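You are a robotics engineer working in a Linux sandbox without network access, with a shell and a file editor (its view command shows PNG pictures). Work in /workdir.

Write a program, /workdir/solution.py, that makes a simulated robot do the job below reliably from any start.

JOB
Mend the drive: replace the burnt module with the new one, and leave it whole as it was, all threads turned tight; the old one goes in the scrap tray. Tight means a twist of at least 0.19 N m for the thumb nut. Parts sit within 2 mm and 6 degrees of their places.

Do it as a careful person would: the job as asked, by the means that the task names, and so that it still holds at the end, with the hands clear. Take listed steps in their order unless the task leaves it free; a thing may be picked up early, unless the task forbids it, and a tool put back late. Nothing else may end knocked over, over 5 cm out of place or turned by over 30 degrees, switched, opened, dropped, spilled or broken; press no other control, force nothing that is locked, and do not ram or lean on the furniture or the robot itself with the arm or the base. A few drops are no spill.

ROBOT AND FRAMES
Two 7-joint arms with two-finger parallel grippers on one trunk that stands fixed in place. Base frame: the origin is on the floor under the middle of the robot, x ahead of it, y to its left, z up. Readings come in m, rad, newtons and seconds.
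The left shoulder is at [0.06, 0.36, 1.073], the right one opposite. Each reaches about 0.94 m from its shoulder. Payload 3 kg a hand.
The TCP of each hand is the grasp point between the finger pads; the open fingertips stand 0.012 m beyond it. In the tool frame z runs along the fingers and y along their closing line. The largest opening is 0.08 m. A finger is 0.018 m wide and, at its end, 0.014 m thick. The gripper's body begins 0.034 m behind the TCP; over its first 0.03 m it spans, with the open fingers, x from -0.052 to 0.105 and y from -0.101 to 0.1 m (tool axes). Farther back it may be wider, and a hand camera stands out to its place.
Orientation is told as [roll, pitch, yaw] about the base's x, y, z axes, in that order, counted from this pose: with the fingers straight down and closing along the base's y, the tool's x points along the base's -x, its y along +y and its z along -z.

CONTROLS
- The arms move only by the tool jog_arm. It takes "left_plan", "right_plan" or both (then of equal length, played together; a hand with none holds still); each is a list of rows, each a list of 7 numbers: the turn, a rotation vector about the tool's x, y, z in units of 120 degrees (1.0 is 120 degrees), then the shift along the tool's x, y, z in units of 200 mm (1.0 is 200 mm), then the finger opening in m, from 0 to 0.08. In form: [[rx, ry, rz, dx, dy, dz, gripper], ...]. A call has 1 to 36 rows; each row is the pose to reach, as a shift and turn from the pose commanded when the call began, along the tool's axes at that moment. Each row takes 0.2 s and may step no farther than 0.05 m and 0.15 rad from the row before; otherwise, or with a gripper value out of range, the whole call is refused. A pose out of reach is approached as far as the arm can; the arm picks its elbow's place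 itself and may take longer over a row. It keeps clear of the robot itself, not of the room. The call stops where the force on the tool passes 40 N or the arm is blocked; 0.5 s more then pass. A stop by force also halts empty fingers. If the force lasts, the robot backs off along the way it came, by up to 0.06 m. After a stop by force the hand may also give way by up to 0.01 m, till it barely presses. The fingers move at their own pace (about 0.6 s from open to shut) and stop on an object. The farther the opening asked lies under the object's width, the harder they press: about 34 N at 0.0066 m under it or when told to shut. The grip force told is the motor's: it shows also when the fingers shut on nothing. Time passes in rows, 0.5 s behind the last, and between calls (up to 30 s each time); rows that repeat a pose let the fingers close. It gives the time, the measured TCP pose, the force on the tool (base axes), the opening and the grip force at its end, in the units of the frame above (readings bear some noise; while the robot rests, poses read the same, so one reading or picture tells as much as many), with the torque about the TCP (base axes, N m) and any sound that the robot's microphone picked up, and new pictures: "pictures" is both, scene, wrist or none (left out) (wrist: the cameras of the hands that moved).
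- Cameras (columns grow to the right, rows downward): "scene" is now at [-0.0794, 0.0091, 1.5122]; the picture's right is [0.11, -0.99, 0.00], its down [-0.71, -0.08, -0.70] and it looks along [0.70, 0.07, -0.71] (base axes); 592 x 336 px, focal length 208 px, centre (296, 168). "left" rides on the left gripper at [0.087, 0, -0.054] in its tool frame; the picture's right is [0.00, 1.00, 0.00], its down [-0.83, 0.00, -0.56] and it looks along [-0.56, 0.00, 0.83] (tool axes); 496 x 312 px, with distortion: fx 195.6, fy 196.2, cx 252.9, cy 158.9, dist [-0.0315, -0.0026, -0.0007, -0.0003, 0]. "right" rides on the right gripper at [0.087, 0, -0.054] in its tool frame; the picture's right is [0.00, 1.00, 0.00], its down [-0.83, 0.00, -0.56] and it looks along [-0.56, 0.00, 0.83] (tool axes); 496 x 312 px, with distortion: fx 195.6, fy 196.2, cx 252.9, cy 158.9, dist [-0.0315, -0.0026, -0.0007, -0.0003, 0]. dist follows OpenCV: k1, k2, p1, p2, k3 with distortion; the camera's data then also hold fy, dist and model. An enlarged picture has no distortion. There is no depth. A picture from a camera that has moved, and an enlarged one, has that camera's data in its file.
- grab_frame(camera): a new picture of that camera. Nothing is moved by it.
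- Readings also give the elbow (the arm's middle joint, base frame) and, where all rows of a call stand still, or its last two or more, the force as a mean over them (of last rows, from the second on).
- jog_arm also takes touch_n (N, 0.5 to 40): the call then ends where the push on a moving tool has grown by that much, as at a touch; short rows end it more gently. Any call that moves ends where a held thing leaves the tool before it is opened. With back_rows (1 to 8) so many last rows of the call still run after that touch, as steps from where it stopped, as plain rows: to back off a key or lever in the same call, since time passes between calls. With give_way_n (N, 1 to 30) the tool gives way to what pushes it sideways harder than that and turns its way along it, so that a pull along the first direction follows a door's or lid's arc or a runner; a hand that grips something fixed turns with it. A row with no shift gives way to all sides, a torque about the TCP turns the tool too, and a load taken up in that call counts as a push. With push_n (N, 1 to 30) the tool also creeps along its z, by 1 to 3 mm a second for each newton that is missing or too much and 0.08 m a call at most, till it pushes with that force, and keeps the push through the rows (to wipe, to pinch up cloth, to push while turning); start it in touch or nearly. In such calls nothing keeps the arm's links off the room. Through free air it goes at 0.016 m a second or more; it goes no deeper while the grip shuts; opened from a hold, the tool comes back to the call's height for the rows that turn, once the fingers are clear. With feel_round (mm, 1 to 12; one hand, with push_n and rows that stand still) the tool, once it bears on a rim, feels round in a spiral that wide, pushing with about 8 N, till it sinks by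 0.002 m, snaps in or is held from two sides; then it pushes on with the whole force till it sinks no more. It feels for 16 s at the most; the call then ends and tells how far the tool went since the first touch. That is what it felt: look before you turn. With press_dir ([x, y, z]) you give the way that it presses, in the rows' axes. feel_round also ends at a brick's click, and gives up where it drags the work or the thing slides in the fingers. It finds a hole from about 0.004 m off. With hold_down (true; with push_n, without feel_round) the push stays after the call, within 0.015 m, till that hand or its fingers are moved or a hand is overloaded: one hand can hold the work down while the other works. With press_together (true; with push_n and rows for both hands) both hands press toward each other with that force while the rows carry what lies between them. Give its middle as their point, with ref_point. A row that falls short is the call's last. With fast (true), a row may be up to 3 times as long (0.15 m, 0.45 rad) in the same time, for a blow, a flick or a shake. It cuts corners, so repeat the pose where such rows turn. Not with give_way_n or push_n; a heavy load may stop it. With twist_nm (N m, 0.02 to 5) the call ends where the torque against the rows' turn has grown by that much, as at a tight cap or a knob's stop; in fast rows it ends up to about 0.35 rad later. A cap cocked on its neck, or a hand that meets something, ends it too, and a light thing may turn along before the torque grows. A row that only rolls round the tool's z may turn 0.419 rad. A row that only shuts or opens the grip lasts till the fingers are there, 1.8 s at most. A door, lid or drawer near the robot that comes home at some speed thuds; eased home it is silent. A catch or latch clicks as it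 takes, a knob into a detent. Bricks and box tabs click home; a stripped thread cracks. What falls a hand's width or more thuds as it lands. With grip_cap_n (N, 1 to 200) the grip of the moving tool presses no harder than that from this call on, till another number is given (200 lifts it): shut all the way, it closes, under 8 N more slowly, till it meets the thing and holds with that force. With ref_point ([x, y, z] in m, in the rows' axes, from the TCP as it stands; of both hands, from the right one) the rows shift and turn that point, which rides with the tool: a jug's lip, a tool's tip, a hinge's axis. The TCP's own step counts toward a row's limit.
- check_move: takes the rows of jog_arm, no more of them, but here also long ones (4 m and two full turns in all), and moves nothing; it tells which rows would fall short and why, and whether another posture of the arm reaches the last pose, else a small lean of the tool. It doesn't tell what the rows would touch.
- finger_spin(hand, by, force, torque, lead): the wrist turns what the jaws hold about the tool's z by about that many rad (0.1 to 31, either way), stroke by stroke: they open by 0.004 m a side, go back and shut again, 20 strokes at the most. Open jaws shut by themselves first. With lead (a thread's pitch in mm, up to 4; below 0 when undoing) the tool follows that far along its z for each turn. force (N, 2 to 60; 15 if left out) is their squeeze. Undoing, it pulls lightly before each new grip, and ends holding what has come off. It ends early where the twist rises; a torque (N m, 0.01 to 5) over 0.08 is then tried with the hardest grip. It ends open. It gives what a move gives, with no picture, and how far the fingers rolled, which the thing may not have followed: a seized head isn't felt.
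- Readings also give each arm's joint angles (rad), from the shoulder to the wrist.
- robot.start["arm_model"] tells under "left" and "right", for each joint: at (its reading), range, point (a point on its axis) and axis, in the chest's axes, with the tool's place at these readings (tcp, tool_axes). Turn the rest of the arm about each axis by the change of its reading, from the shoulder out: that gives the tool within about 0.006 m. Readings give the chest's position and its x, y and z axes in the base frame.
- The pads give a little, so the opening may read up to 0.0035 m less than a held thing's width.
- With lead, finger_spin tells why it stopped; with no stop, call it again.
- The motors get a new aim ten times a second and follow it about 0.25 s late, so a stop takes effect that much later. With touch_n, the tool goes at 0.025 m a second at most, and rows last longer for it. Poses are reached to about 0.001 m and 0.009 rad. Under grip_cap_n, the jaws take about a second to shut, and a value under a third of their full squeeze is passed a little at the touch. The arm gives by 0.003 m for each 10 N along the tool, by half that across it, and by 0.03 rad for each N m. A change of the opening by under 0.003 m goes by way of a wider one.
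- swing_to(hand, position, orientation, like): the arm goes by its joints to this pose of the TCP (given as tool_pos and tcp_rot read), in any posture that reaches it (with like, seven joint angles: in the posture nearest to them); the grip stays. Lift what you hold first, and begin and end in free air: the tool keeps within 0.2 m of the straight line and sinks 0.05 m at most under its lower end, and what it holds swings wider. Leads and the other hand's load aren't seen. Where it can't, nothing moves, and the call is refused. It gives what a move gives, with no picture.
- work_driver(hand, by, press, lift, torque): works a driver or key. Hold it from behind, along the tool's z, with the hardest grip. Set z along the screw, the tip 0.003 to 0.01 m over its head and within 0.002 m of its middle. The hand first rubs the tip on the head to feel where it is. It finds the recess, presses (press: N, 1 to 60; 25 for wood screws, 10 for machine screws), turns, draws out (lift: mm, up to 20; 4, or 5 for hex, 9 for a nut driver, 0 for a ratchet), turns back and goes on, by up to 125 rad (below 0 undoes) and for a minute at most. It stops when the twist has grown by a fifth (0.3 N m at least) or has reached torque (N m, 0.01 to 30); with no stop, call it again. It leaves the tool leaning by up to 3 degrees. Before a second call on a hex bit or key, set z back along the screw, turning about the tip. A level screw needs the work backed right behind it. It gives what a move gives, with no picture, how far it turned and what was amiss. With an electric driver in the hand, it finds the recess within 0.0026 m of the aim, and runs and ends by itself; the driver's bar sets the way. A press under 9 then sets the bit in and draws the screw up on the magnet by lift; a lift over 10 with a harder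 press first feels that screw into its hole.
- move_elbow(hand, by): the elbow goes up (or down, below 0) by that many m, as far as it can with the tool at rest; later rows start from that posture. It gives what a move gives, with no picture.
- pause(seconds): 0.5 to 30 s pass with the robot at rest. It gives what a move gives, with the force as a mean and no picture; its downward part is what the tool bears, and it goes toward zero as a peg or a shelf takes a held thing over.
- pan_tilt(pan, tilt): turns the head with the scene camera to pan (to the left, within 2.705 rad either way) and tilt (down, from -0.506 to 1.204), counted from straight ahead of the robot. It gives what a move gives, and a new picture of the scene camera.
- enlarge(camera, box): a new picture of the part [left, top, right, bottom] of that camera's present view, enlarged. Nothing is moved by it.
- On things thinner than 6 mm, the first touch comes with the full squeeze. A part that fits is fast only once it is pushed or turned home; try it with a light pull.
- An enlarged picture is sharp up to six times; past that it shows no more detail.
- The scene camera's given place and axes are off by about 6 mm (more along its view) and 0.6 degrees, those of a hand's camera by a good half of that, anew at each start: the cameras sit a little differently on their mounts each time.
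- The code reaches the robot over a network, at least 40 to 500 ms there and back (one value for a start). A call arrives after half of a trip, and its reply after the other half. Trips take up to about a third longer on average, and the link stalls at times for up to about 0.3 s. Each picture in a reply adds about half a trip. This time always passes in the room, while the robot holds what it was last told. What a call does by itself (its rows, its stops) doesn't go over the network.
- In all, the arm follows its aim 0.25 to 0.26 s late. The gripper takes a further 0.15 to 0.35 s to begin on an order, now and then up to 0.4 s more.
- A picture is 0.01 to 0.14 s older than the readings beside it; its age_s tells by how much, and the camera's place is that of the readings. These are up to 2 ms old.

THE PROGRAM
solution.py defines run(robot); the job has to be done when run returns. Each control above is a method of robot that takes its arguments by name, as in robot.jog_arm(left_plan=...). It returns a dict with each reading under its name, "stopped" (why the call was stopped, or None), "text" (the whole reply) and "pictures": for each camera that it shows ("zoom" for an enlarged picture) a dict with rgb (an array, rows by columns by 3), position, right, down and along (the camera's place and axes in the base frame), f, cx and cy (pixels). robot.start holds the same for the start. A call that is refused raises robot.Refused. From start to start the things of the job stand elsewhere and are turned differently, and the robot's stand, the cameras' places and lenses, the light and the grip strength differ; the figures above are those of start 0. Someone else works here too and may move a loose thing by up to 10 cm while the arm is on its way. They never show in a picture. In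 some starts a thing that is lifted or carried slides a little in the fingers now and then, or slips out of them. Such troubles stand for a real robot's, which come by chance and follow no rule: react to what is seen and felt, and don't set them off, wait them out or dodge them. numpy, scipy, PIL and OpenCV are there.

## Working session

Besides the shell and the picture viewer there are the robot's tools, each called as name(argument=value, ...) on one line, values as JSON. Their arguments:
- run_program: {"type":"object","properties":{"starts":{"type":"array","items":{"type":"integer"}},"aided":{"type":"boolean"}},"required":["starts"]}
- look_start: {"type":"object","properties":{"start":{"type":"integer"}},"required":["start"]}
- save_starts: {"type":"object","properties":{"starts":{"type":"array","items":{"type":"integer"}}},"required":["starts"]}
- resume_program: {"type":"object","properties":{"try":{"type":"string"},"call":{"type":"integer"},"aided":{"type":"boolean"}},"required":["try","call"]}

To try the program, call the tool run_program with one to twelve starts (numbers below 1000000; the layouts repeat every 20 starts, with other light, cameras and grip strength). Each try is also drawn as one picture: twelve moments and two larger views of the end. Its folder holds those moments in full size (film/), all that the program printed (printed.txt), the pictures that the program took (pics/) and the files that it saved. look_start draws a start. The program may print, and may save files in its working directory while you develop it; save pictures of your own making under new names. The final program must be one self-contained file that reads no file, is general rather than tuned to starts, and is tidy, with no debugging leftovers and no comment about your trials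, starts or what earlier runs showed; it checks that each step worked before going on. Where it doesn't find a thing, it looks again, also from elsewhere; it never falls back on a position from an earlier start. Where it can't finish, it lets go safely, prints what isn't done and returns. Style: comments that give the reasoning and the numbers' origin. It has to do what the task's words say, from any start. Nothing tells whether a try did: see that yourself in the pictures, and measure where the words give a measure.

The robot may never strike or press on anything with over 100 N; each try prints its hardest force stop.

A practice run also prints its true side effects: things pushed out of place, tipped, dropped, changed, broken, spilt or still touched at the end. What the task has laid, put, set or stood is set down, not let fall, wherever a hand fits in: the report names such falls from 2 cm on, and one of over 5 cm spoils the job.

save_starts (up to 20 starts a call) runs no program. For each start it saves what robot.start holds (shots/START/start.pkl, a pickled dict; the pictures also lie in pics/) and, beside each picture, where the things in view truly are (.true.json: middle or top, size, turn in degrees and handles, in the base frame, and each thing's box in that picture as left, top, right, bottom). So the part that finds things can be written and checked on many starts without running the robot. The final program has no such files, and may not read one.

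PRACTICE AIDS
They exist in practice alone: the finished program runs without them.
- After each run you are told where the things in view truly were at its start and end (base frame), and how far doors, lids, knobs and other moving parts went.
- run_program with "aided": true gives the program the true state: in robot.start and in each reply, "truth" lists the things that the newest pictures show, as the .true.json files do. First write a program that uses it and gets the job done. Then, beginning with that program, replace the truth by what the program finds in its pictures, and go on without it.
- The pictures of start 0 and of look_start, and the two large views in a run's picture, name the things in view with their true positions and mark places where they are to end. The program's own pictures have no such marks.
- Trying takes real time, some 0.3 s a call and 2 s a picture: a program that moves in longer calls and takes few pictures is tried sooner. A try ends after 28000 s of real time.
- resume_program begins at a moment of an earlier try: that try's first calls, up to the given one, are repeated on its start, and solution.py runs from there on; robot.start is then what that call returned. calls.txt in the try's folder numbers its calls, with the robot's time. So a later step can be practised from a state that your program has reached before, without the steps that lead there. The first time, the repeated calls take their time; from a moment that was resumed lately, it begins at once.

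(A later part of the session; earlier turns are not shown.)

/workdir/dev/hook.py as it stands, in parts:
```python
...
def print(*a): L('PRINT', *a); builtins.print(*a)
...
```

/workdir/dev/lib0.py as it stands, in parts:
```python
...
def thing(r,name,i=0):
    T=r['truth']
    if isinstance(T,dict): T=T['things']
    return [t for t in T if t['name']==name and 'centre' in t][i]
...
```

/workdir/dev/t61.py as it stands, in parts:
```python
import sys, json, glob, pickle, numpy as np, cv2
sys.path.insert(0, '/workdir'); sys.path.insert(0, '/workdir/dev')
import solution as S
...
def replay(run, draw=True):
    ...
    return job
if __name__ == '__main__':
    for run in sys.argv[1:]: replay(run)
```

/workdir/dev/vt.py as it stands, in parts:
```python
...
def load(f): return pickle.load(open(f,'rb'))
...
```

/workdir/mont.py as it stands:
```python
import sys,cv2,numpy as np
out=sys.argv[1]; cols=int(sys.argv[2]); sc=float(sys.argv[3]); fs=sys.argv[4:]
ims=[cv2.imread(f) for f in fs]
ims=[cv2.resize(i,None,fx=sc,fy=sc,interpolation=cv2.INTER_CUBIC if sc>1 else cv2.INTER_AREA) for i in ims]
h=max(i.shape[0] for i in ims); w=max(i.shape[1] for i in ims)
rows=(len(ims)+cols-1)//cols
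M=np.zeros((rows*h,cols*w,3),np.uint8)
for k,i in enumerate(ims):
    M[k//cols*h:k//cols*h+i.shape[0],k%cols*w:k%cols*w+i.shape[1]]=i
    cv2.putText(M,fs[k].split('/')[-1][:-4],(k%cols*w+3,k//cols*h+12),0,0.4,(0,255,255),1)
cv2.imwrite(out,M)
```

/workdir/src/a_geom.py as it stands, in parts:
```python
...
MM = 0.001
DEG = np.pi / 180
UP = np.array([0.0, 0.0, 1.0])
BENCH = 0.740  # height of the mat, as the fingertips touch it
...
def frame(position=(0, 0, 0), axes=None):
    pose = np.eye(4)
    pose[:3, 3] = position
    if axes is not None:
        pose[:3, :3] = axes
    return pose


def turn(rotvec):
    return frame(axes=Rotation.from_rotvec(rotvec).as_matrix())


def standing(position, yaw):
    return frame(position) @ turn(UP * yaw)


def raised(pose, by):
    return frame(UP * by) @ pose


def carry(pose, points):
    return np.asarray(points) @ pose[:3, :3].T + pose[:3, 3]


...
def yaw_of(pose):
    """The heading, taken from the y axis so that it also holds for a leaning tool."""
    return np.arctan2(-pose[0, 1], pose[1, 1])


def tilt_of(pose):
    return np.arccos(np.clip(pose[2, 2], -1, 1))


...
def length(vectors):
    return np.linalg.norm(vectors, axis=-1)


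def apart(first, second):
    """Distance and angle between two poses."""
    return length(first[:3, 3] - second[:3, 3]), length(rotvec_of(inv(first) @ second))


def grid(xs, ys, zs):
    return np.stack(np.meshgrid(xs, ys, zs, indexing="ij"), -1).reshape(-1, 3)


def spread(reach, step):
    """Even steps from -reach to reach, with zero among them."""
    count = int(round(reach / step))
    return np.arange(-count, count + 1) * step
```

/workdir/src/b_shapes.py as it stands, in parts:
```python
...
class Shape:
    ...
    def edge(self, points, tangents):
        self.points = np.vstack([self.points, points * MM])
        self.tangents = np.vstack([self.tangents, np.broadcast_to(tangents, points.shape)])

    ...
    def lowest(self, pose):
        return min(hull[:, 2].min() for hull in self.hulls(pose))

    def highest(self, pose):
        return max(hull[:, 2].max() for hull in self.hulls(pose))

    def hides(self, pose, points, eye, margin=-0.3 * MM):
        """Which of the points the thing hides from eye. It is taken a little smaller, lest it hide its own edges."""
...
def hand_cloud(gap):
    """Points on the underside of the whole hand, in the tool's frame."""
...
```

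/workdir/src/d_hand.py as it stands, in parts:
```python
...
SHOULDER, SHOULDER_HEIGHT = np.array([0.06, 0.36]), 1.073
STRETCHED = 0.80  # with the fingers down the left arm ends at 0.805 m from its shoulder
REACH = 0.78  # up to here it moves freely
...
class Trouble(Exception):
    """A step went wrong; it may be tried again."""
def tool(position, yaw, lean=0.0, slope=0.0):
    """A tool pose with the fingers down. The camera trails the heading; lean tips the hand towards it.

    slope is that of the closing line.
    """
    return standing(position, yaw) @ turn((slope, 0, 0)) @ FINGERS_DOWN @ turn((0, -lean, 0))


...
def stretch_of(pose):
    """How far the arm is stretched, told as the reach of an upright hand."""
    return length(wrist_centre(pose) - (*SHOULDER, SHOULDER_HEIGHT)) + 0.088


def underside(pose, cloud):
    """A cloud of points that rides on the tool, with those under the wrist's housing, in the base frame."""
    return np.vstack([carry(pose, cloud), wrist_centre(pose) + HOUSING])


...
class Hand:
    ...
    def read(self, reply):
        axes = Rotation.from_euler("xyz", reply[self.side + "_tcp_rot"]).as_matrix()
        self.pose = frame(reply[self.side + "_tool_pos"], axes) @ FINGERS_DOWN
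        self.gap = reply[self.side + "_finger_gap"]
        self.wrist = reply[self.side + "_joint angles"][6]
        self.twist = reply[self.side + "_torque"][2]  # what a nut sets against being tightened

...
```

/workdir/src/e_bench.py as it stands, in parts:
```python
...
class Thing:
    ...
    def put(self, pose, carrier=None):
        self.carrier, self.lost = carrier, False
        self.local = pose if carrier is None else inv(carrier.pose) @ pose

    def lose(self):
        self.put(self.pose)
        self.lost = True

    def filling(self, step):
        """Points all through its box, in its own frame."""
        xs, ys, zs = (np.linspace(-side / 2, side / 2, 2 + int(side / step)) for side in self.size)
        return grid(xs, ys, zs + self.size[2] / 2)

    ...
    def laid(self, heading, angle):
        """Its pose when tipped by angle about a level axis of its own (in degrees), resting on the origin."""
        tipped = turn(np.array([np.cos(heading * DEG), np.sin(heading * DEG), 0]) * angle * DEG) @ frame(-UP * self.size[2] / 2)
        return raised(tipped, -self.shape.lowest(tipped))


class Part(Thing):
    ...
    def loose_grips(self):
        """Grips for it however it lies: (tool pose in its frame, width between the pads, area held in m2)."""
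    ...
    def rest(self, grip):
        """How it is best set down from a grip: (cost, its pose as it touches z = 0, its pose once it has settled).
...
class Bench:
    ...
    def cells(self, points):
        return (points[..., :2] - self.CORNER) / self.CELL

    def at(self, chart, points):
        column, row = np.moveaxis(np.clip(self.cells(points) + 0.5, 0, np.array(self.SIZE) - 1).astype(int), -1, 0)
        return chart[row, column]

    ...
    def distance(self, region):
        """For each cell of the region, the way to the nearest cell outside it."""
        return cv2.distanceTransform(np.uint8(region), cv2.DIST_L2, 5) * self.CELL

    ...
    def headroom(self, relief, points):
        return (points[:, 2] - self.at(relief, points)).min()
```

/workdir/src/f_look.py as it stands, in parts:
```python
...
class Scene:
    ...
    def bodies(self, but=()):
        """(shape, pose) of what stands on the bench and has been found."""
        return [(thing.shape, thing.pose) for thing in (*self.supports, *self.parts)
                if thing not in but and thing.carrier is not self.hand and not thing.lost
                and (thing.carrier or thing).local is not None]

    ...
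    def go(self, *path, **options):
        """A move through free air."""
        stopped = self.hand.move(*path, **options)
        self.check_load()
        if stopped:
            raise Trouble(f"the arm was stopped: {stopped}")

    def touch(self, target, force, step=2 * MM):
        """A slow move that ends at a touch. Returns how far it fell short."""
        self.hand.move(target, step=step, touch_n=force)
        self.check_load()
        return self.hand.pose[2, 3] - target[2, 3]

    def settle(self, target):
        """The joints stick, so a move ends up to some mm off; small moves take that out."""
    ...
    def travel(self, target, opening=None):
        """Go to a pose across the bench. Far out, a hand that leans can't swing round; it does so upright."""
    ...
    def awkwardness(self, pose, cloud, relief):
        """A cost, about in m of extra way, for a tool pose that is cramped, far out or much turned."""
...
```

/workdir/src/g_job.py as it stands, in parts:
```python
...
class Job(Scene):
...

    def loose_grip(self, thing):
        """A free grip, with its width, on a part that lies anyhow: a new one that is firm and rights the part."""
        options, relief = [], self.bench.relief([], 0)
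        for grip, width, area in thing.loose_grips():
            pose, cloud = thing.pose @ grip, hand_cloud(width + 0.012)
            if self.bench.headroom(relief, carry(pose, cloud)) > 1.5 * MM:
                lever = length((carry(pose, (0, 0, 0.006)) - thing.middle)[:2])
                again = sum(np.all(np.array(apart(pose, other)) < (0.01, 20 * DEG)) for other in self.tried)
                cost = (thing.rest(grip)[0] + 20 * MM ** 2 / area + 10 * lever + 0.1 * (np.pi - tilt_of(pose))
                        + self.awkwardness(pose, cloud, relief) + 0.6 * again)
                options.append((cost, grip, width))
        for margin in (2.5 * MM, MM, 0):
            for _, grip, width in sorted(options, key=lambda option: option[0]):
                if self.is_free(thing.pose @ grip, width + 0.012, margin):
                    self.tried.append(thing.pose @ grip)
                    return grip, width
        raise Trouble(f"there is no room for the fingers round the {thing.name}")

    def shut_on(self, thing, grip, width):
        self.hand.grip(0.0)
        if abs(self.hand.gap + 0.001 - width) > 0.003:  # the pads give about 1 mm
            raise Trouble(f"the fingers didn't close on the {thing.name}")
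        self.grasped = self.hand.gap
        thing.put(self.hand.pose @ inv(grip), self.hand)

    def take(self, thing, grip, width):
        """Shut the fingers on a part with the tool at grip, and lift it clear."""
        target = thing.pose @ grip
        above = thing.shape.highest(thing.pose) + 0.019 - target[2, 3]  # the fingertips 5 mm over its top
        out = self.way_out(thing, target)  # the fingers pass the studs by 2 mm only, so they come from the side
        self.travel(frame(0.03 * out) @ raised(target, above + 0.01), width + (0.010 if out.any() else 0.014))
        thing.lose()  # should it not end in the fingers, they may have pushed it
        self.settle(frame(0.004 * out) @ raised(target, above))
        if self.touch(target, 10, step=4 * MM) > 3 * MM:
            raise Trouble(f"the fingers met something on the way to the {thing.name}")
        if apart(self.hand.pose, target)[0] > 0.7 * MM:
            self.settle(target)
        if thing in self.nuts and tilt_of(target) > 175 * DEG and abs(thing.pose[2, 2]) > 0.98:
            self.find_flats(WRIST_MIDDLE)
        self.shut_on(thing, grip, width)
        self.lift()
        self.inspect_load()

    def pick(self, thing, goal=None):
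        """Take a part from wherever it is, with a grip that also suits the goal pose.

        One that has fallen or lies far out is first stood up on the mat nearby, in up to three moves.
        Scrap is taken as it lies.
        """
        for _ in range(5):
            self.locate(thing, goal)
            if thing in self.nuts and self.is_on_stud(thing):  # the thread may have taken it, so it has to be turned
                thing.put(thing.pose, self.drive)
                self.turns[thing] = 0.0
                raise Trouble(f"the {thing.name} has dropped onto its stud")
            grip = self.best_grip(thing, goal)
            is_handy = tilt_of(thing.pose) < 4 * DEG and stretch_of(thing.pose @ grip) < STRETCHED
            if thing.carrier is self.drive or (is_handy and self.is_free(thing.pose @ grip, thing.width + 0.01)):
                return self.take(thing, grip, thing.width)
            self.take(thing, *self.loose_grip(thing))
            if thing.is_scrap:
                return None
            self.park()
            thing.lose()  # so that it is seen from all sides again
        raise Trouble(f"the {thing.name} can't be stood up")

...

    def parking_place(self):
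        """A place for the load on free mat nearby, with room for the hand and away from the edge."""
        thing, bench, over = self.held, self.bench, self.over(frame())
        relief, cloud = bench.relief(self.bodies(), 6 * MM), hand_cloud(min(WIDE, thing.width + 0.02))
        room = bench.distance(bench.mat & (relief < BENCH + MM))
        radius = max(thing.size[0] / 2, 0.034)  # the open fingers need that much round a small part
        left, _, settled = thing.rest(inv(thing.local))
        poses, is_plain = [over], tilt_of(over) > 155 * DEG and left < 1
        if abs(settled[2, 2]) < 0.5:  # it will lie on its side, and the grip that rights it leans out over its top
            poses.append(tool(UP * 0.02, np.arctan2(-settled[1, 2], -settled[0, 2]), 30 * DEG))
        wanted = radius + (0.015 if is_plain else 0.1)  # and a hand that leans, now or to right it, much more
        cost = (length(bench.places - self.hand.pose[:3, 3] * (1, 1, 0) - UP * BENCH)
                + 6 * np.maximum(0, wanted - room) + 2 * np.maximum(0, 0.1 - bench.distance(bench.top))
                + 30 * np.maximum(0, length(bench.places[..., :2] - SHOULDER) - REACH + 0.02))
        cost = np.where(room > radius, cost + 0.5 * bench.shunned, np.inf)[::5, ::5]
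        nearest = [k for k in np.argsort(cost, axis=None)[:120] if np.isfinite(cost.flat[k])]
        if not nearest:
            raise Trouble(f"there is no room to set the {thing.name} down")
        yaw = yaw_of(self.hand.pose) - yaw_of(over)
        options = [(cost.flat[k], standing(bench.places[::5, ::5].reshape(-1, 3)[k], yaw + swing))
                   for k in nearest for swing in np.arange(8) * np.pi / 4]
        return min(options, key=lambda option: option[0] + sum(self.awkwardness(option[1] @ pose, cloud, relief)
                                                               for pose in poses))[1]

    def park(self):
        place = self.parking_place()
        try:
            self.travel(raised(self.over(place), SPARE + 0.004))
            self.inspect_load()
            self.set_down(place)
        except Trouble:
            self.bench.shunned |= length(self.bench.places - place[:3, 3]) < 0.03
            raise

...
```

```bash
cd /workdir; for s in 506 510; do python - $s <<'E'
import json,glob,sys,numpy as np
for f in sorted(glob.glob(f'/workdir/runs/053_start{sys.argv[1]}/pics/*.json')):
    n=int(f.split('/')[-1][:3])
    if not 150<n<290: continue
    d=json.load(open(f)); p=np.array(d['position']); r=d['right']
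    print(f.split('/')[-1][:-5],np.round(p,3),round(np.degrees(np.arctan2(-r[0],r[1]))),end=' | ')
print('\n')
E
done; awk 'NR>=128' runs/053_start506/calls.txt | tr '\n' ';'
```

```text
153_zoom [0.585 0.023 0.924] 20 | 155_zoom [0.539 0.131 0.83 ] 20 | 161_zoom [0.636 0.135 0.936] -70 | 174_zoom [0.606 0.219 0.821] -70 | 179_left [0.576 0.003 0.994] -73 | 180_zoom [0.576 0.003 0.993] -73 | 183_zoom [ 0.588 -0.189  0.875] 34 | 185_zoom [ 0.654 -0.052  0.856] -86 | 188_zoom [ 0.737 -0.179  0.865] 153 | 193_zoom [ 0.701 -0.063  0.868] -118 | 197_zoom [ 0.7   -0.063  0.869] -118 | 202_zoom [ 0.7   -0.064  0.867] -118 | 206_zoom [ 0.701 -0.064  0.869] -118 | 211_zoom [ 0.7   -0.063  0.868] -118 | 215_zoom [ 0.7   -0.062  0.868] -118 | 

151_zoom [0.643 0.007 0.924] 47 | 153_zoom [0.451 0.007 0.832] 47 | 159_zoom [0.639 0.129 0.937] -43 | 172_zoom [0.573 0.19  0.822] -43 | 174_zoom [ 0.544 -0.018  0.829] -60 | 175_zoom [ 0.544 -0.018  0.829] -60 | 182_zoom [ 0.558 -0.044  0.868] -60 | 184_zoom [ 0.387 -0.093  0.866] 46 | 186_zoom [ 0.38  -0.09   0.866] 46 | 196_zoom [ 0.358 -0.111  0.808] 46 | 201_left [0.486 0.136 0.994] -67 | 202_zoom [0.486 0.136 0.994] -67 | 205_zoom [ 0.414 -0.041  0.858] 34 | 207_zoom [0.477 0.095 0.856] -86 | 209_zoom [ 0.561 -0.031  0.858] 153 | 217_zoom [0.538 0.076 0.825] -128 | 219_zoom [0.52  0.037 0.826] -84 | 224_left [0.496 0.061 0.994] -73 | 226_zoom [0.496 0.061 0.994] -73 | 228_zoom [ 0.457 -0.097  0.858] 33 | 230_zoom [0.526 0.036 0.859] -87 | 233_zoom [ 0.606 -0.09   0.859] 152 | 243_zoom [0.517 0.064 0.801] -83 | 246_zoom [0.574 0.191 0.821] -43 | 248_zoom [0.612 0.155 0.817] -43 | 249_zoom [0.612 0.155 0.817] -43 | 258_zoom [0.639 0.131 0.936] -43 | 260_zoom [0.569 0.133 0.868] -133 | 268_zoom [0.571 0.134 0.83 ] -133 | 270_zoom [0.762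 0.135 0.922] -133 | 271_zoom [0.761 0.135 0.922] -133 | 282_zoom [0.762 0.134 0.937] -133 | 285_zoom [0.759 0.295 0.86 ] -133 | 

128 330.2 s jog_arm;129 331.6 s jog_arm;130 333.3 s jog_arm;131 337.3 s jog_arm;132 337.6 s enlarge;133 340.7 s jog_arm;134 342.1 s jog_arm;135 343.1 s jog_arm;136 344.1 s jog_arm;137 345.8 s jog_arm;138 346.8 s jog_arm;139 347.8 s jog_arm;140 348.8 s jog_arm;141 350.8 s jog_arm;142 352.4 s jog_arm;143 354.2 s jog_arm;144 354.6 s enlarge;145 359.2 s jog_arm;146 360.6 s jog_arm;147 362.3 s jog_arm;148 364.1 s jog_arm;149 364.5 s grab_frame;150 371.7 s enlarge;151 382.1 s jog_arm;152 382.7 s enlarge;153 387.7 s jog_arm;154 388.0 s enlarge;155 393.2 s jog_arm;156 393.6 s enlarge;157 409.8 s jog_arm;158 411.4 s jog_arm;159 415.3 s jog_arm;160 415.6 s enlarge;161 424.5 s jog_arm;162 426.1 s jog_arm;163 427.3 s jog_arm;164 427.7 s enlarge;165 436.8 s jog_arm;166 438.4 s jog_arm;167 439.6 s jog_arm;168 439.9 s enlarge;169 448.9 s jog_arm;170 450.5 s jog_arm;171 451.8 s jog_arm;172 452.1 s enlarge;173 461.2 s jog_arm;174 462.8 s jog_arm;175 464.2 s jog_arm;176 464.6 s enlarge;177 472.7 s jog_arm;178 474.3 s jog_arm;179 475.6 s jog_arm;180 475.9 s enlarge;181 484.6 s jog_arm;182 486.2 s jog_arm;183 490.9 s jog_arm;
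```

View /workdir/runs/053_start506/film.png

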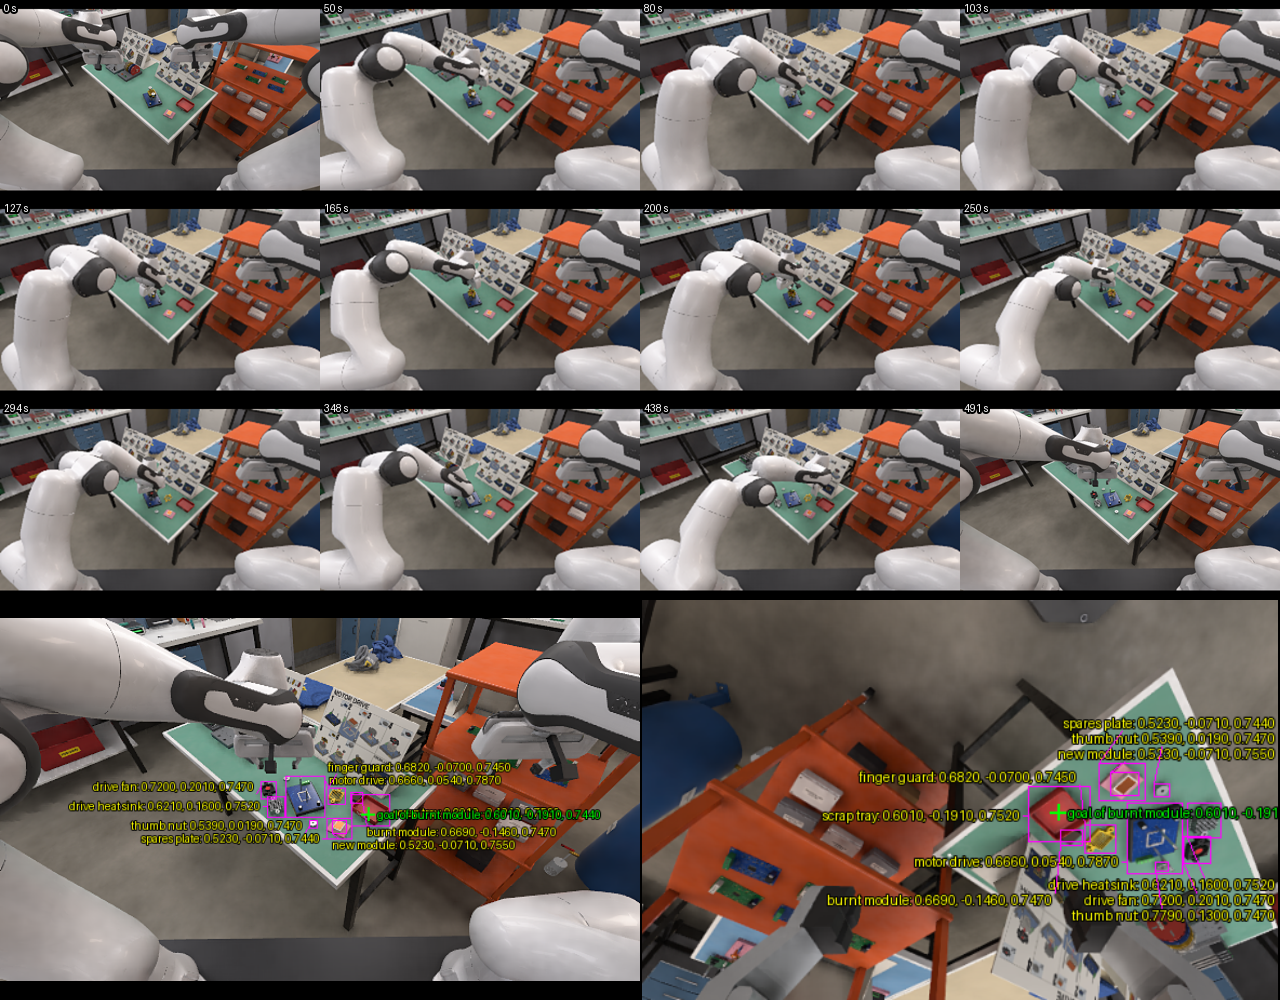

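```bash
cd /workdir; p=runs/053_start506/pics; python mont.py v/m506.png 3 1 $p/174_zoom.png $p/179_left.png $p/183_zoom.png $p/185_zoom.png $p/188_zoom.png $p/193_zoom.png;  p=runs/053_start510/pics; python mont.py v/m510.png 4 0.8 $p/196_zoom.png $p/201_left.png $p/205_zoom.png $p/207_zoom.png $p/217_zoom.png $p/219_zoom.png $p/224_left.png $p/230_zoom.png $p/243_zoom.png $p/246_zoom.png $p/249_zoom.png $p/258_zoom.png
```

```text
(no output)
```

View /workdir/v/m506.png

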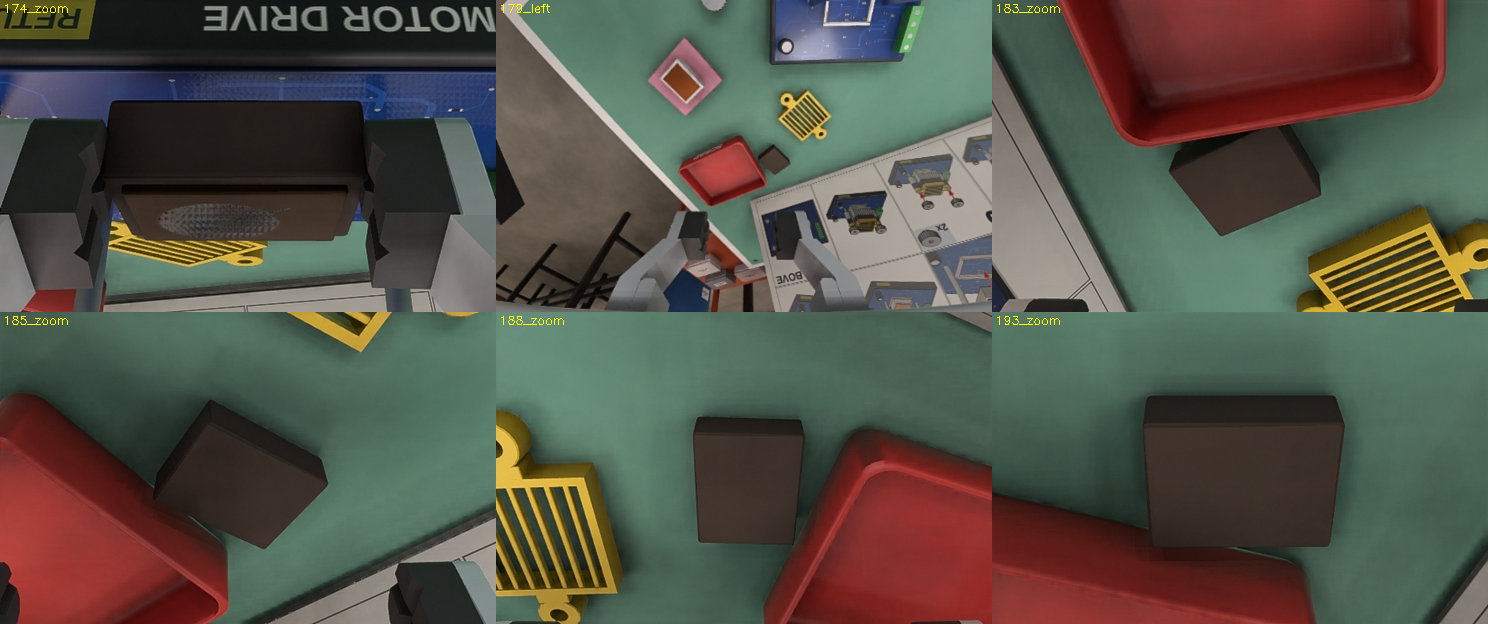

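View /workdir/v/m510.png

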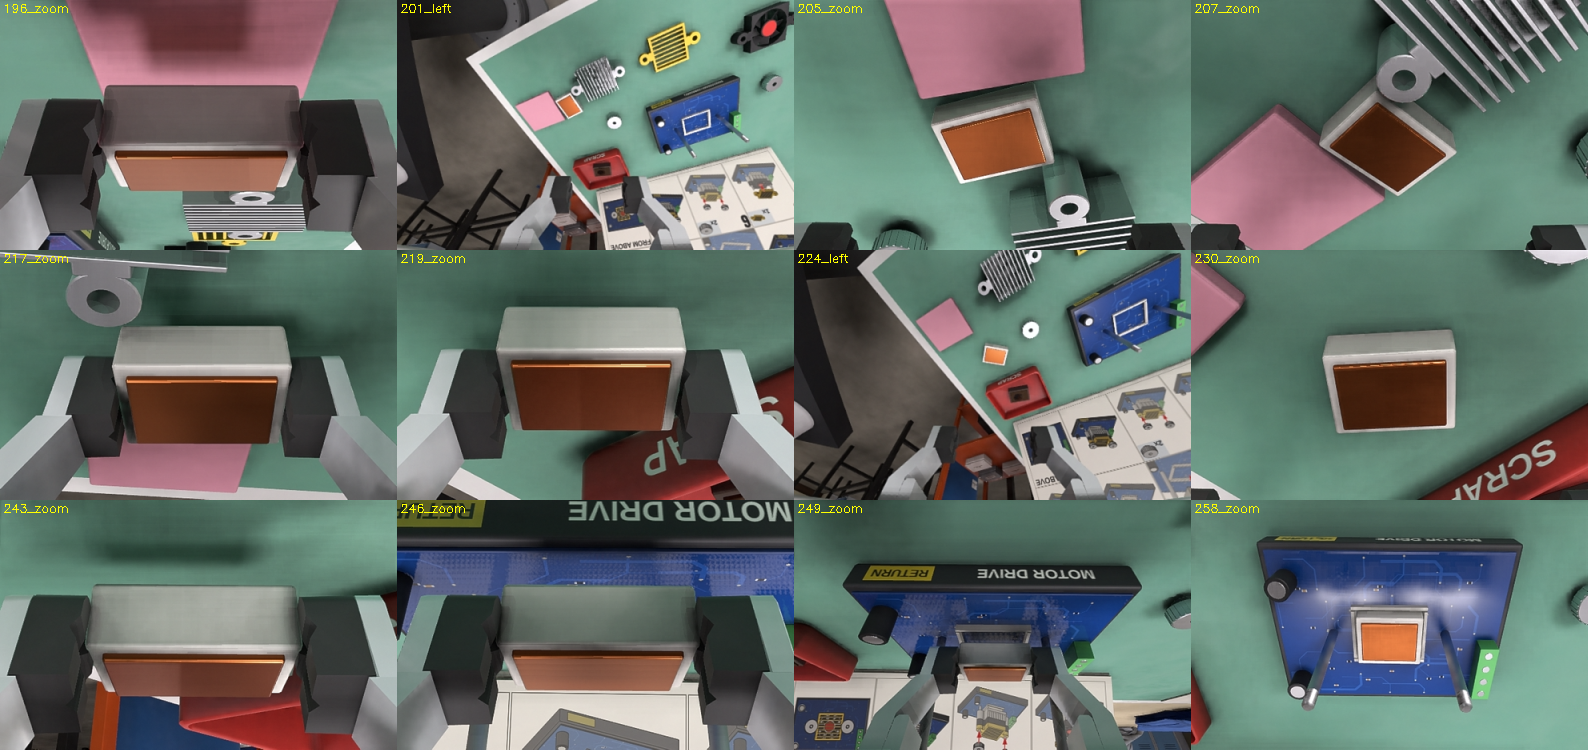

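```bash
cd /workdir; sed -n 1,104p src/b_shapes.py; sed -n 160,206p src/b_shapes.py; cat dev/x_end.py | head -30; cat dev/inject.py
```

```text
# ---------------------------------------------------------------- shapes

class Shape:
    """A rigid thing as blocks and posts, with the edges that a camera sees on it.

    It is described in mm from the middle of its foot, and kept in m.
    """

    def __init__(self, step=1.5):
        self.step = step  # spacing of the points along an edge
        self.solids = np.zeros((0, 7))  # middle, half size, 1 for a post
        self.points = np.zeros((0, 3))
        self.tangents = np.zeros((0, 3))

    def edge(self, points, tangents):
        self.points = np.vstack([self.points, points * MM])
        self.tangents = np.vstack([self.tangents, np.broadcast_to(tangents, points.shape)])

    def line(self, start, end):
        start, run = np.array(start, float), np.subtract(end, start)
        count = int(length(run) / self.step)
        if count > 1:  # the corners are left out, as they are rounded
            self.edge(start + np.outer(np.arange(1, count) / count, run), run / length(run))

    def rect(self, x, y, z, dx, dy, corner=0.0):
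        for side in (-0.5, 0.5):
            self.line((x - dx / 2 + corner, y + side * dy, z), (x + dx / 2 - corner, y + side * dy, z))
            self.line((x + side * dx, y - dy / 2 + corner, z), (x + side * dx, y + dy / 2 - corner, z))

    def ring(self, x, y, z, diameter):
        angle = np.linspace(0, 2 * np.pi, max(12, int(np.pi * diameter / self.step)), False)
        out = np.stack([np.cos(angle), np.sin(angle), 0 * angle], 1)
        self.edge((x, y, z) + out * diameter / 2, np.cross(UP, out))

    def solid(self, x, y, low, high, dx, dy, is_post=0):
        row = np.array([x, y, (low + high) / 2, dx / 2, dy / 2, (high - low) / 2]) * MM
        self.solids = np.vstack([self.solids, [*row, is_post]])

    def block(self, x, y, low, high, dx, dy, rounding=0.0):
        self.solid(x, y, low, high, dx, dy)
        self.rect(x, y, low + rounding, dx, dy)
        self.rect(x, y, high, dx, dy)
        for cx, cy, _ in grid([x - dx / 2, x + dx / 2], [y - dy / 2, y + dy / 2], [0]):
            self.line((cx, cy, low), (cx, cy, high))

    def post(self, x, y, low, high, diameter):
        self.solid(x, y, low, high, diameter, diameter, 1)
        self.ring(x, y, low, diameter)
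        self.ring(x, y, high, diameter)

    def walls(self, low, high, dx, dy, thickness):
        for side in (-0.5, 0.5):
            self.solid(side * (dx - thickness), 0, low, high, thickness, dy)
            self.solid(0, side * (dy - thickness), low, high, dx, thickness)

    def hulls(self, pose):
        """For each solid, points in the base frame that enclose it."""
        angle = np.arange(12) * np.pi / 6
        circles = np.vstack([np.stack([np.cos(angle), np.sin(angle), 0 * angle + z], 1) for z in (-1, 1)])
        cube = grid([-1, 1], [-1, 1], [-1, 1])
        return [carry(pose, solid[:3] + solid[3:6] * (circles if solid[6] else cube)) for solid in self.solids]

    def outline(self, pose, eye):
        """Edge points and their directions in the base frame, with the posts' sides as seen from eye."""
        points, tangents = [self.points], [self.tangents]
        local_eye = carry(inv(pose), eye)
        for x, y, z, radius, _, half, _ in self.solids[self.solids[:, 6] > 0]:
            towards = local_eye[:2] - (x, y)
            aside = np.arccos(min(1.0, radius / length(towards)))
            heights = z + spread(half, self.step * MM)[1:-1]
            for angle in np.arctan2(towards[1], towards[0]) + np.array([-aside, aside]):
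                points.append(grid([x + radius * np.cos(angle)], [y + radius * np.sin(angle)], heights))
                tangents.append(np.tile(UP, (len(heights), 1)))
        return carry(pose, np.vstack(points)), np.vstack(tangents) @ pose[:3, :3].T

    def lowest(self, pose):
        return min(hull[:, 2].min() for hull in self.hulls(pose))

    def highest(self, pose):
        return max(hull[:, 2].max() for hull in self.hulls(pose))

    def hides(self, pose, points, eye, margin=-0.3 * MM):
        """Which of the points the thing hides from eye. It is taken a little smaller, lest it hide its own edges."""
        start = carry(inv(pose), points)[:, None]
        run = carry(inv(pose), eye) - start
        run = np.where(np.abs(run) < 1e-9, 1e-9, run)
        start = start - self.solids[:, :3]
        half = self.solids[:, 3:6] + margin
        first, second = (-half - start) / run, (half - start) / run
        enter, leave = np.minimum(first, second).max(-1), np.maximum(first, second).min(-1)
        square = (run[..., :2] ** 2).sum(-1)
        middle = -(start[..., :2] * run[..., :2]).sum(-1) / square
        chord = middle ** 2 - ((start[..., :2] ** 2).sum(-1) - half[:, 0] ** 2) / square
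        chord = np.where(self.solids[:, 6] > 0, np.sign(chord) * np.sqrt(np.abs(chord)), np.inf)
        enter, leave = np.maximum(enter, middle - chord), np.minimum(leave, middle + chord)
        return (np.minimum(leave, 1) > np.maximum(enter, 0)).any(1)


# All sizes below were measured in close pictures of the parts, from several sides.
STUD_X = 36  # the two studs stand this far from the drive's middle
STUD_TOP = 93.5
BOARD_TOP = 20



def guard_shape():
    shape = layer_shape(10, 50.3, 50.3)
    shape.solids = shape.solids[1:]  # it is hollow, and only the depth of its bars tells which way up it lies
    shape.walls(0, 10, 50.3, 50.3, 3.1)
    shape.solid(0, 0, 8, 10, 50, 50)
    for z in (0, 10):
        shape.rect(0, 0, z, 44, 44)
    shape.step = 4
    for bar, side, z in grid(range(-3, 4), (-1.05, 1.05), (8, 10)):
        shape.line((-22, 6 * bar + side, z), (22, 6 * bar + side, z))
    return shape


def nut_shape():
    shape = Shape()
    shape.post(0, 0, 5.4, 15, 26)
    shape.post(0, 0, 0, 5.4, 13)
    for z in (0, 15):
        shape.ring(0, 0, z, 6.4)
    return shape


def tray_shape():
    shape = Shape(3)
    shape.solid(0, 0, 0, 4, 108, 88)
    shape.walls(2, 24.5, 110, 90, 2.4)
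    for z, inset in ((1.5, 1), (24.5, 0), (24.5, 2.3), (4, 2.8)):  # rounded foot, rim, and floor
        shape.rect(0, 0, z, 110 - 2 * inset, 90 - 2 * inset, corner=7)
    return shape


def plate_shape():
    shape = Shape(2.5)
    shape.block(0, 0, 0, 8, 69.5, 59.5, 0.5)
    return shape


def fingers_shape(gap):
    """The fingers and their links in the tool's frame, as they hide things from the camera."""
    shape = Shape()
    for side in (-1, 1):
        shape.solid(0, side * (gap / MM / 2 + 7.5), -8, 12.5, 18, 14)
        shape.solid(0, side * (gap / MM / 2 + 19), -36, -6, 22, 24)
    return shape




_ANG = {}
def _nt(job, nut):
    T = _S['last'].get('truth') or []; T = T['things'] if isinstance(T, dict) else T
    T = [t for t in T if t['name'] == 'thumb nut' and 'centre' in t]
    t = min(T, key=lambda t: length(nut.middle - t['centre'])) if T else None
    return '%d@%d' % (round(t['centre'][2] * 1e3) - 830, t['yaw']) if t else '-'
def _yaws(job, tag):
    job.look_at(job.drive)
    L('SWEEP yaws', tag, [(t['centre'], t['yaw'], t['tilt']) for t in _S['truth'].get('thumb nut', [])], 'drive', [(t['centre'], t['yaw']) for t in _S['truth'].get('motor drive', [])])
def _turn(job, nut, step, most, tag, stop=0.55, pics=False):
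    P = 4.5 * MM
    job.straddle(nut, WRIST_MIDDLE + np.sign(step) * WRIST_PLAY); out = []; done = 0; end = False
    while not end:
        job.find_flats(WRIST_MIDDLE); job.hand.grip(0.0); job.hand.advance(P); gap = job.hand.gap; tw = 0
        while abs(job.hand.wrist - step - WRIST_MIDDLE) < WRIST_PLAY + 0.15 or (job.hand.wrist - WRIST_MIDDLE) * step > 0:
            a = step if tw < 0.15 or step < 0 else step / 2.5
            job.hand.roll(a, 0.0, PITCH); r = _S['last']; done += abs(a); _ANG[nut.name] = _ANG.get(nut.name, 0) + a; tw = job.hand.twist
            before = _nt(job, nut)
            if pics: job.robot.grab_frame(camera='left')
            out.append('%.3f:%.2f/%.0f/%.1f/%s' % (_ANG[nut.name] / 2 / np.pi, tw, r['left_ft_force'][2], job.hand.gap * 1e3, before + ('=' + _nt(job, nut) if pics else '')))
            if done > most or (step > 0 and (tw > stop or job.hand.gap > gap + 0.0008)): end = True; break
        job.hand.advance(-P); nut.put(standing(nut.pose[:3, 3], yaw_of(job.hand.pose)), job.drive)
        if not end: job.hand.roll(-np.sign(step) * STROKE, NUT_OPEN); out.append('|')
    L('SWEEP', tag, nut.name, ' '.join(out))
    job.hand.grip(NUT_OPEN); job.go(raised(job.hand.pose, 0.04), step=0.01, opening=0.06); _yaws(job, tag)
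def _down(job, nut, turns):
    job.attempt(job.start_nut, nut); done = STROKE; log = []
    while done < turns * 2 * np.pi - 0.05:


# ---- practice only: let go of the load now and then, and put beliefs off as if things had been moved
_PLANS = [dict(drop={'first nut': (0.5, 1), 'second nut': (0.3, 2), 'fan': (0.3, 1)}, move=['new module', 'scrap tray']),
          dict(drop={'finger guard': (0.3, 2), 'heat sink': (0.3, 2)}, move=['first nut', 'fan'])]
_rng = None; _drops = {}; _plan = None
def _init(self):
    global _rng, _plan
    if _rng is None:
        _rng = np.random.default_rng(int(abs(self.lens['position'][1]) * 1e4) + 1); _plan = _PLANS[_rng.integers(len(_PLANS))]; L('PLAN', _plan)
_go = Scene.go
def _go2(self, *path, **options):
    _init(self); t = self.held; D = _plan['drop']
    if t and t.name in D and _drops.get(t.name, 0) < D[t.name][1] and apart(self.hand.pose, path[-1])[0] > 0.008 and _rng.random() < D[t.name][0]:
        _drops[t.name] = _drops.get(t.name, 0) + 1
        poses = self.hand.way(path, 0.005, 0.05); k = _rng.integers(len(poses) // 3, len(poses))
        self.hand.move(*poses[k % 4:k + 1:4], step=0.03)
        L('INJECT drop', t.name, _p(t.pose)); self.hand.grip(self.hand.gap + 0.004); self.hand.move(raised(self.hand.pose, 0.012), step=0.004); self.hand.gap = 0.0
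        self.check_load()
    return _go(self, *path, **options)
Scene.go = _go2
def _shift(self, t):
    _init(self)
    if t.name in _plan['move'] and t.carrier is None and not t.lost:
        _plan['move'].remove(t.name); a = _rng.uniform(0, 6.28); d = _rng.uniform(0.03, 0.1)
        t.put(frame((d * np.cos(a), d * np.sin(a), 0)) @ t.pose @ turn(UP * _rng.uniform(-0.3, 0.3))); L('INJECT move', t.name, round(d, 3), _p(t.pose))
_pick = Job.pick
def _pick2(self, thing, *a):
    _shift(self, thing); _pick(self, thing, *a)
    if thing is self.burnt: _shift(self, self.tray)
    if thing.name == 'fan' and a: _shift(self, self.drive)
Job.pick = _pick2
```

```bash
cd /workdir; cat > dev/t63.py <<'E'
import sys; sys.path.insert(0, '/workdir/dev')
from t61 import *
def lay(part, x, y, yaw, flip=False):
    pose = standing((x, y, BENCH), yaw * DEG) @ part.laid(0, 180 if flip else 0); part.put(pose)
def state506():
    job = replay('053_start506', True)
    job.drive.put(standing((0.666, 0.054, BENCH), -160 * DEG))
    lay(job.layers[0], 0.621, 0.16, -160); lay(job.layers[1], 0.72, 0.201, -160); lay(job.layers[2], 0.682, -0.07, 156)
    lay(job.nuts[0], 0.779, 0.13, 0); lay(job.nuts[1], 0.539, 0.019, 0); lay(job.burnt, 0.669, -0.146, 152, True)
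    return job
if __name__ == '__main__':
    job = state506(); t = job.burnt; print(job.tray.pose[:3, 3], yaw_of(job.tray.pose) / DEG)
    relief = job.bench.relief([], 0); from collections import Counter; c = Counter()
    for grip, width, area in t.loose_grips():
        pose, cloud = t.pose @ grip, hand_cloud(width + 0.012); pts, sky = underside(pose, cloud), pose[:3, 3] + 10 * UP
        if job.bench.headroom(relief, carry(pose, cloud)) <= 1.5 * MM: c[round(width * 1e3), 'bench/strangers'] += 1; continue
        why = [th.name for th in (*job.supports, *job.parts) if th.shape.hides(th.pose, pts, sky, 0).any()]
        if job.bench.headroom(BENCH + job.bench.strangers, pts) <= MM: why.append('housing')
        c[round(width * 1e3), tuple(why)] += 1
    for k, v in c.items(): print(k, v)
    r = job.bench.relief(job.bodies(), 0) - BENCH; cc = job.bench.cells(t.middle).astype(int)
    im = cv2.applyColorMap(np.uint8(np.clip(np.sqrt(r / 0.27), 0, 1) * 255), cv2.COLORMAP_JET)[cc[1] - 100:cc[1] + 100, cc[0] - 100:cc[0] + 100][::-1]
    cv2.imwrite('/workdir/v/r.png', cv2.resize(im, None, fx=3, fy=3, interpolation=cv2.INTER_NEAREST))
E
OMP_NUM_THREADS=1 python dev/t63.py
```

```text
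053_start506 new -31 drive -160 [[(59, 0.18, 4), (-70, 0.02, 4)], [(-121, 0.03, 4), (110, 1.11, 2)]]
[ 0.60048539 -0.18967917  0.74000001] 45.16509693610595
(32, 'bench/strangers') 1825
(32, ('scrap tray',)) 326
(32, ('scrap tray', 'spares plate')) 1
(40, 'bench/strangers') 1792
(32, ('scrap tray', 'new module', 'second nut')) 6
(32, ('scrap tray', 'new module')) 3
(32, ('drive', 'scrap tray', 'new module', 'second nut')) 11/workdir/solution.py:739: RuntimeWarning: invalid value encountered in arcsin
  half, slope = np.array(face) / 2, np.arcsin((self.pose @ middle)[2, 1])
```

View /workdir/v/r.png

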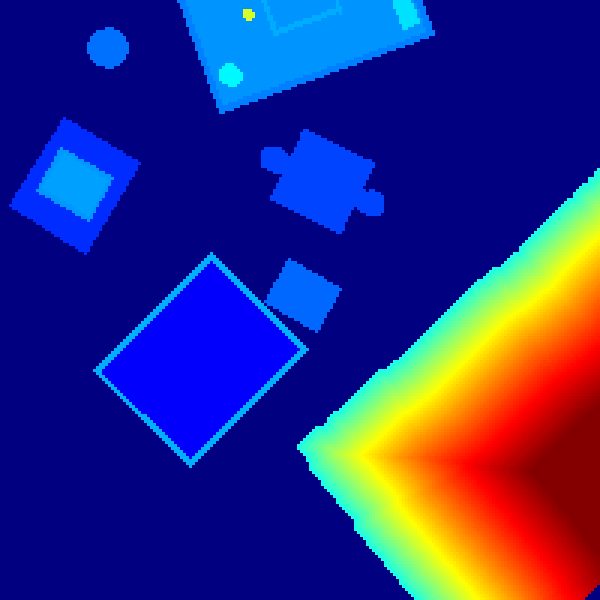

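```bash
cd /workdir; cat dev/x_a.py | head -20; python - <<'E'
p='src/g_job.py'; s=open(p).read()
def rep(old,new):
    global s
    assert s.count(old)==1, old
    s=s.replace(old,new)
rep('''        """A free grip, with its width, on a part that lies anyhow: a new one that is firm and rights the part."""
''','''        """A free grip and its width, or None, on a part that lies anyhow: a new one that is firm and rights the part."""
''')
rep('''            if self.bench.headroom(relief, carry(pose, cloud)) > 1.5 * MM:
                lever = length((carry(pose, (0, 0, 0.006)) - thing.middle)[:2])
                again = sum(np.all(np.array(apart(pose, other)) < (0.01, 20 * DEG)) for other in self.tried)
                cost = (thing.rest(grip)[0] + 20 * MM ** 2 / area + 10 * lever + 0.1 * (np.pi - tilt_of(pose))
                        + self.awkwardness(pose, cloud, relief) + 0.6 * again)
''','''            if self.bench.headroom(relief, carry(pose, cloud)) > 1.5 * MM and stretch_of(pose) < STRETCHED + 0.01:
                lever = length((carry(pose, (0, 0, 0.006)) - thing.middle)[:2])
                cost = (thing.rest(grip)[0] + 20 * MM ** 2 / area + 10 * lever + 0.1 * (np.pi - tilt_of(pose))
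                        + self.awkwardness(pose, cloud, relief) + 0.6 * self.times_tried(pose))
''')
rep('''    def loose_grip(self, thing):
''','''    def times_tried(self, pose):
        return sum(np.all(np.array(apart(pose, other)) < (0.01, 20 * DEG)) for other in self.tried)

    def loose_grip(self, thing):
''')
rep('''                    return grip, width
        raise Trouble(f"there is no room for the fingers round the {thing.name}")
''','''                    return grip, width
        return None

    def ways_into_open(self, thing):
        """Level shifts that take a part past its neighbours, with the one that gains most room first.

        An open finger needs 2 cm beside the part, and the hand's body 10 cm from a leaflet.
        """
        bench, foot = self.bench, thing.shape.lowest(thing.pose)
        relief = bench.relief(self.bodies(but=[thing]), 0)
        room = bench.distance(bench.top & (relief < foot + 3 * MM))
        ways = np.array([carry(turn(UP * k * 10 * DEG), grid(np.arange(17) * 5 * MM, [0], [0])) for k in range(36)])
        rooms, ends = bench.at(room, ways[:, :, None] + carry(thing.pose, thing.filling(4 * MM))), ways + thing.middle
        overlaps = np.mean(rooms == 0, -1)  # it may lean on a neighbour now, but shall not go farther into one
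        is_open = np.minimum.accumulate(overlaps <= np.minimum.accumulate(overlaps, 1) + 0.02, 1) & (length(ways) > 0.012)
        gain = (np.minimum(rooms.min(-1), 0.025) - 0.1 * overlaps - 0.1 * length(ways)
                + 0.2 * np.minimum(bench.at(bench.distance(bench.strangers == 0), ends), 0.1)
                - 0.5 * np.maximum(0, length(ends[..., :2] - SHOULDER) - REACH)
                - np.maximum(0, foot - bench.at(relief, ends)))
        return ways[is_open][np.argsort(-gain[is_open])]

    def drag_out(self, thing):
        """Press the shut fingertips on a part and draw it into the open; they hold on it better than the mat does."""
        cloud, relief = hand_cloud(0), self.bench.relief(self.bodies(but=[thing]), 2 * MM)
        plumb = thing.middle + np.outer(spread(0.045, MM), UP)
        top = plumb[thing.shape.hides(thing.pose, plumb, thing.middle + 10 * UP, 0)][-1]
        poses = [tool((0, 0, 0), yaw * DEG, lean * DEG) for yaw in range(0, 360, 20) for lean in (-50, -35, -20, 0, 20)]
        poses = [frame(top - carry(pose, (0.009 * np.sign(np.round(-pose[2, 0], 3)), 0, 0.012))) @ pose for pose in poses]
        poses = sorted((pose for pose in poses if stretch_of(pose) < STRETCHED), key=lambda pose: (
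            self.awkwardness(pose, cloud, relief) + 0.2 * (np.pi - tilt_of(pose)) + 0.6 * self.times_tried(pose)))
        for way, pose in ((way, pose) for way in self.ways_into_open(thing)[:60] for pose in poses[:20]):
            if all(self.bench.headroom(relief, underside(frame(share * way) @ pose, cloud)) > 0 for share in np.linspace(0, 1, 9)):
                break
        else:
            raise Trouble(f"there is no room for the fingers round the {thing.name}")
        self.tried.append(pose)
        above = raised(pose, thing.shape.highest(thing.pose) - top[2] + 0.008)
        self.travel(raised(above, 0.01), 0.0)
        thing.lose()
        self.settle(above)
        self.touch(raised(pose, -4 * MM), 3)
        self.go(raised(self.hand.pose, -2.5 * MM))  # the arm gives, which makes some 8 N of that
        start = self.hand.pose
        self.touch(frame(way) @ start, 12, step=4 * MM)
        thing.put(frame((self.hand.pose - start)[:3, 3] * (1, 1, 0)) @ thing.pose)
        thing.lose()
        self.go(raised(self.hand.pose, 0.03), step=0.01)
''')
rep('''            self.take(thing, *self.loose_grip(thing))
            if thing.is_scrap:
                return None
            self.park()
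''','''            loose = self.loose_grip(thing)
            if loose is None:
                self.drag_out(thing)
                continue
            self.take(thing, *loose)
            if thing.is_scrap:
                return None
            self.park(goal)
''')
rep('''    def parking_place(self):
        """A place for the load on free mat nearby, with room for the hand and away from the edge."""
''','''    def parking_place(self, goal):
        """A place for the load on free mat nearby, with room for the hand and away from the edge."""
''')
rep('''30 * DEG))
        wanted =''','''30 * DEG))
        elif settled[2, 2] > 0 and goal is not None:  # the grip that suits the goal shall be handy here as well
            poses.append(settled @ min(thing.grips, key=lambda grip: self.awkwardness(goal @ grip, cloud[:1], relief * 0)))
        wanted =''')
rep('''    def park(self):
        place = self.parking_place()
''','''    def park(self, goal=None):
        place = self.parking_place(goal)
''')
open(p,'w').write(s)
p='src/e_bench.py'; s=open(p).read()
rep("np.arcsin((self.pose @ middle)[2, 1])","np.arcsin(np.clip((self.pose @ middle)[2, 1], -1, 1))")
open(p,'w').write(s)
E
grep -n "best_grip" src/*.py
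```

```text
def _run(robot):
    job = _begin(robot, '/workdir/runs/038_start25/state_359.pkl'); a, b = job.nuts
    _sweep(job, b, -0.4, 13, 'B off')
    _sweep(job, a, 0.15, 6, 'A alone', fine=0.04)
    _sweep(job, a, -0.05, 1.2, 'A back')
src/g_job.py:118:            self.hover(thing, yaw_of(thing.pose @ self.best_grip(thing, goal)))
src/g_job.py:142:    def best_grip(self, thing, goal):
src/g_job.py:256:            grip = self.best_grip(thing, goal)
```

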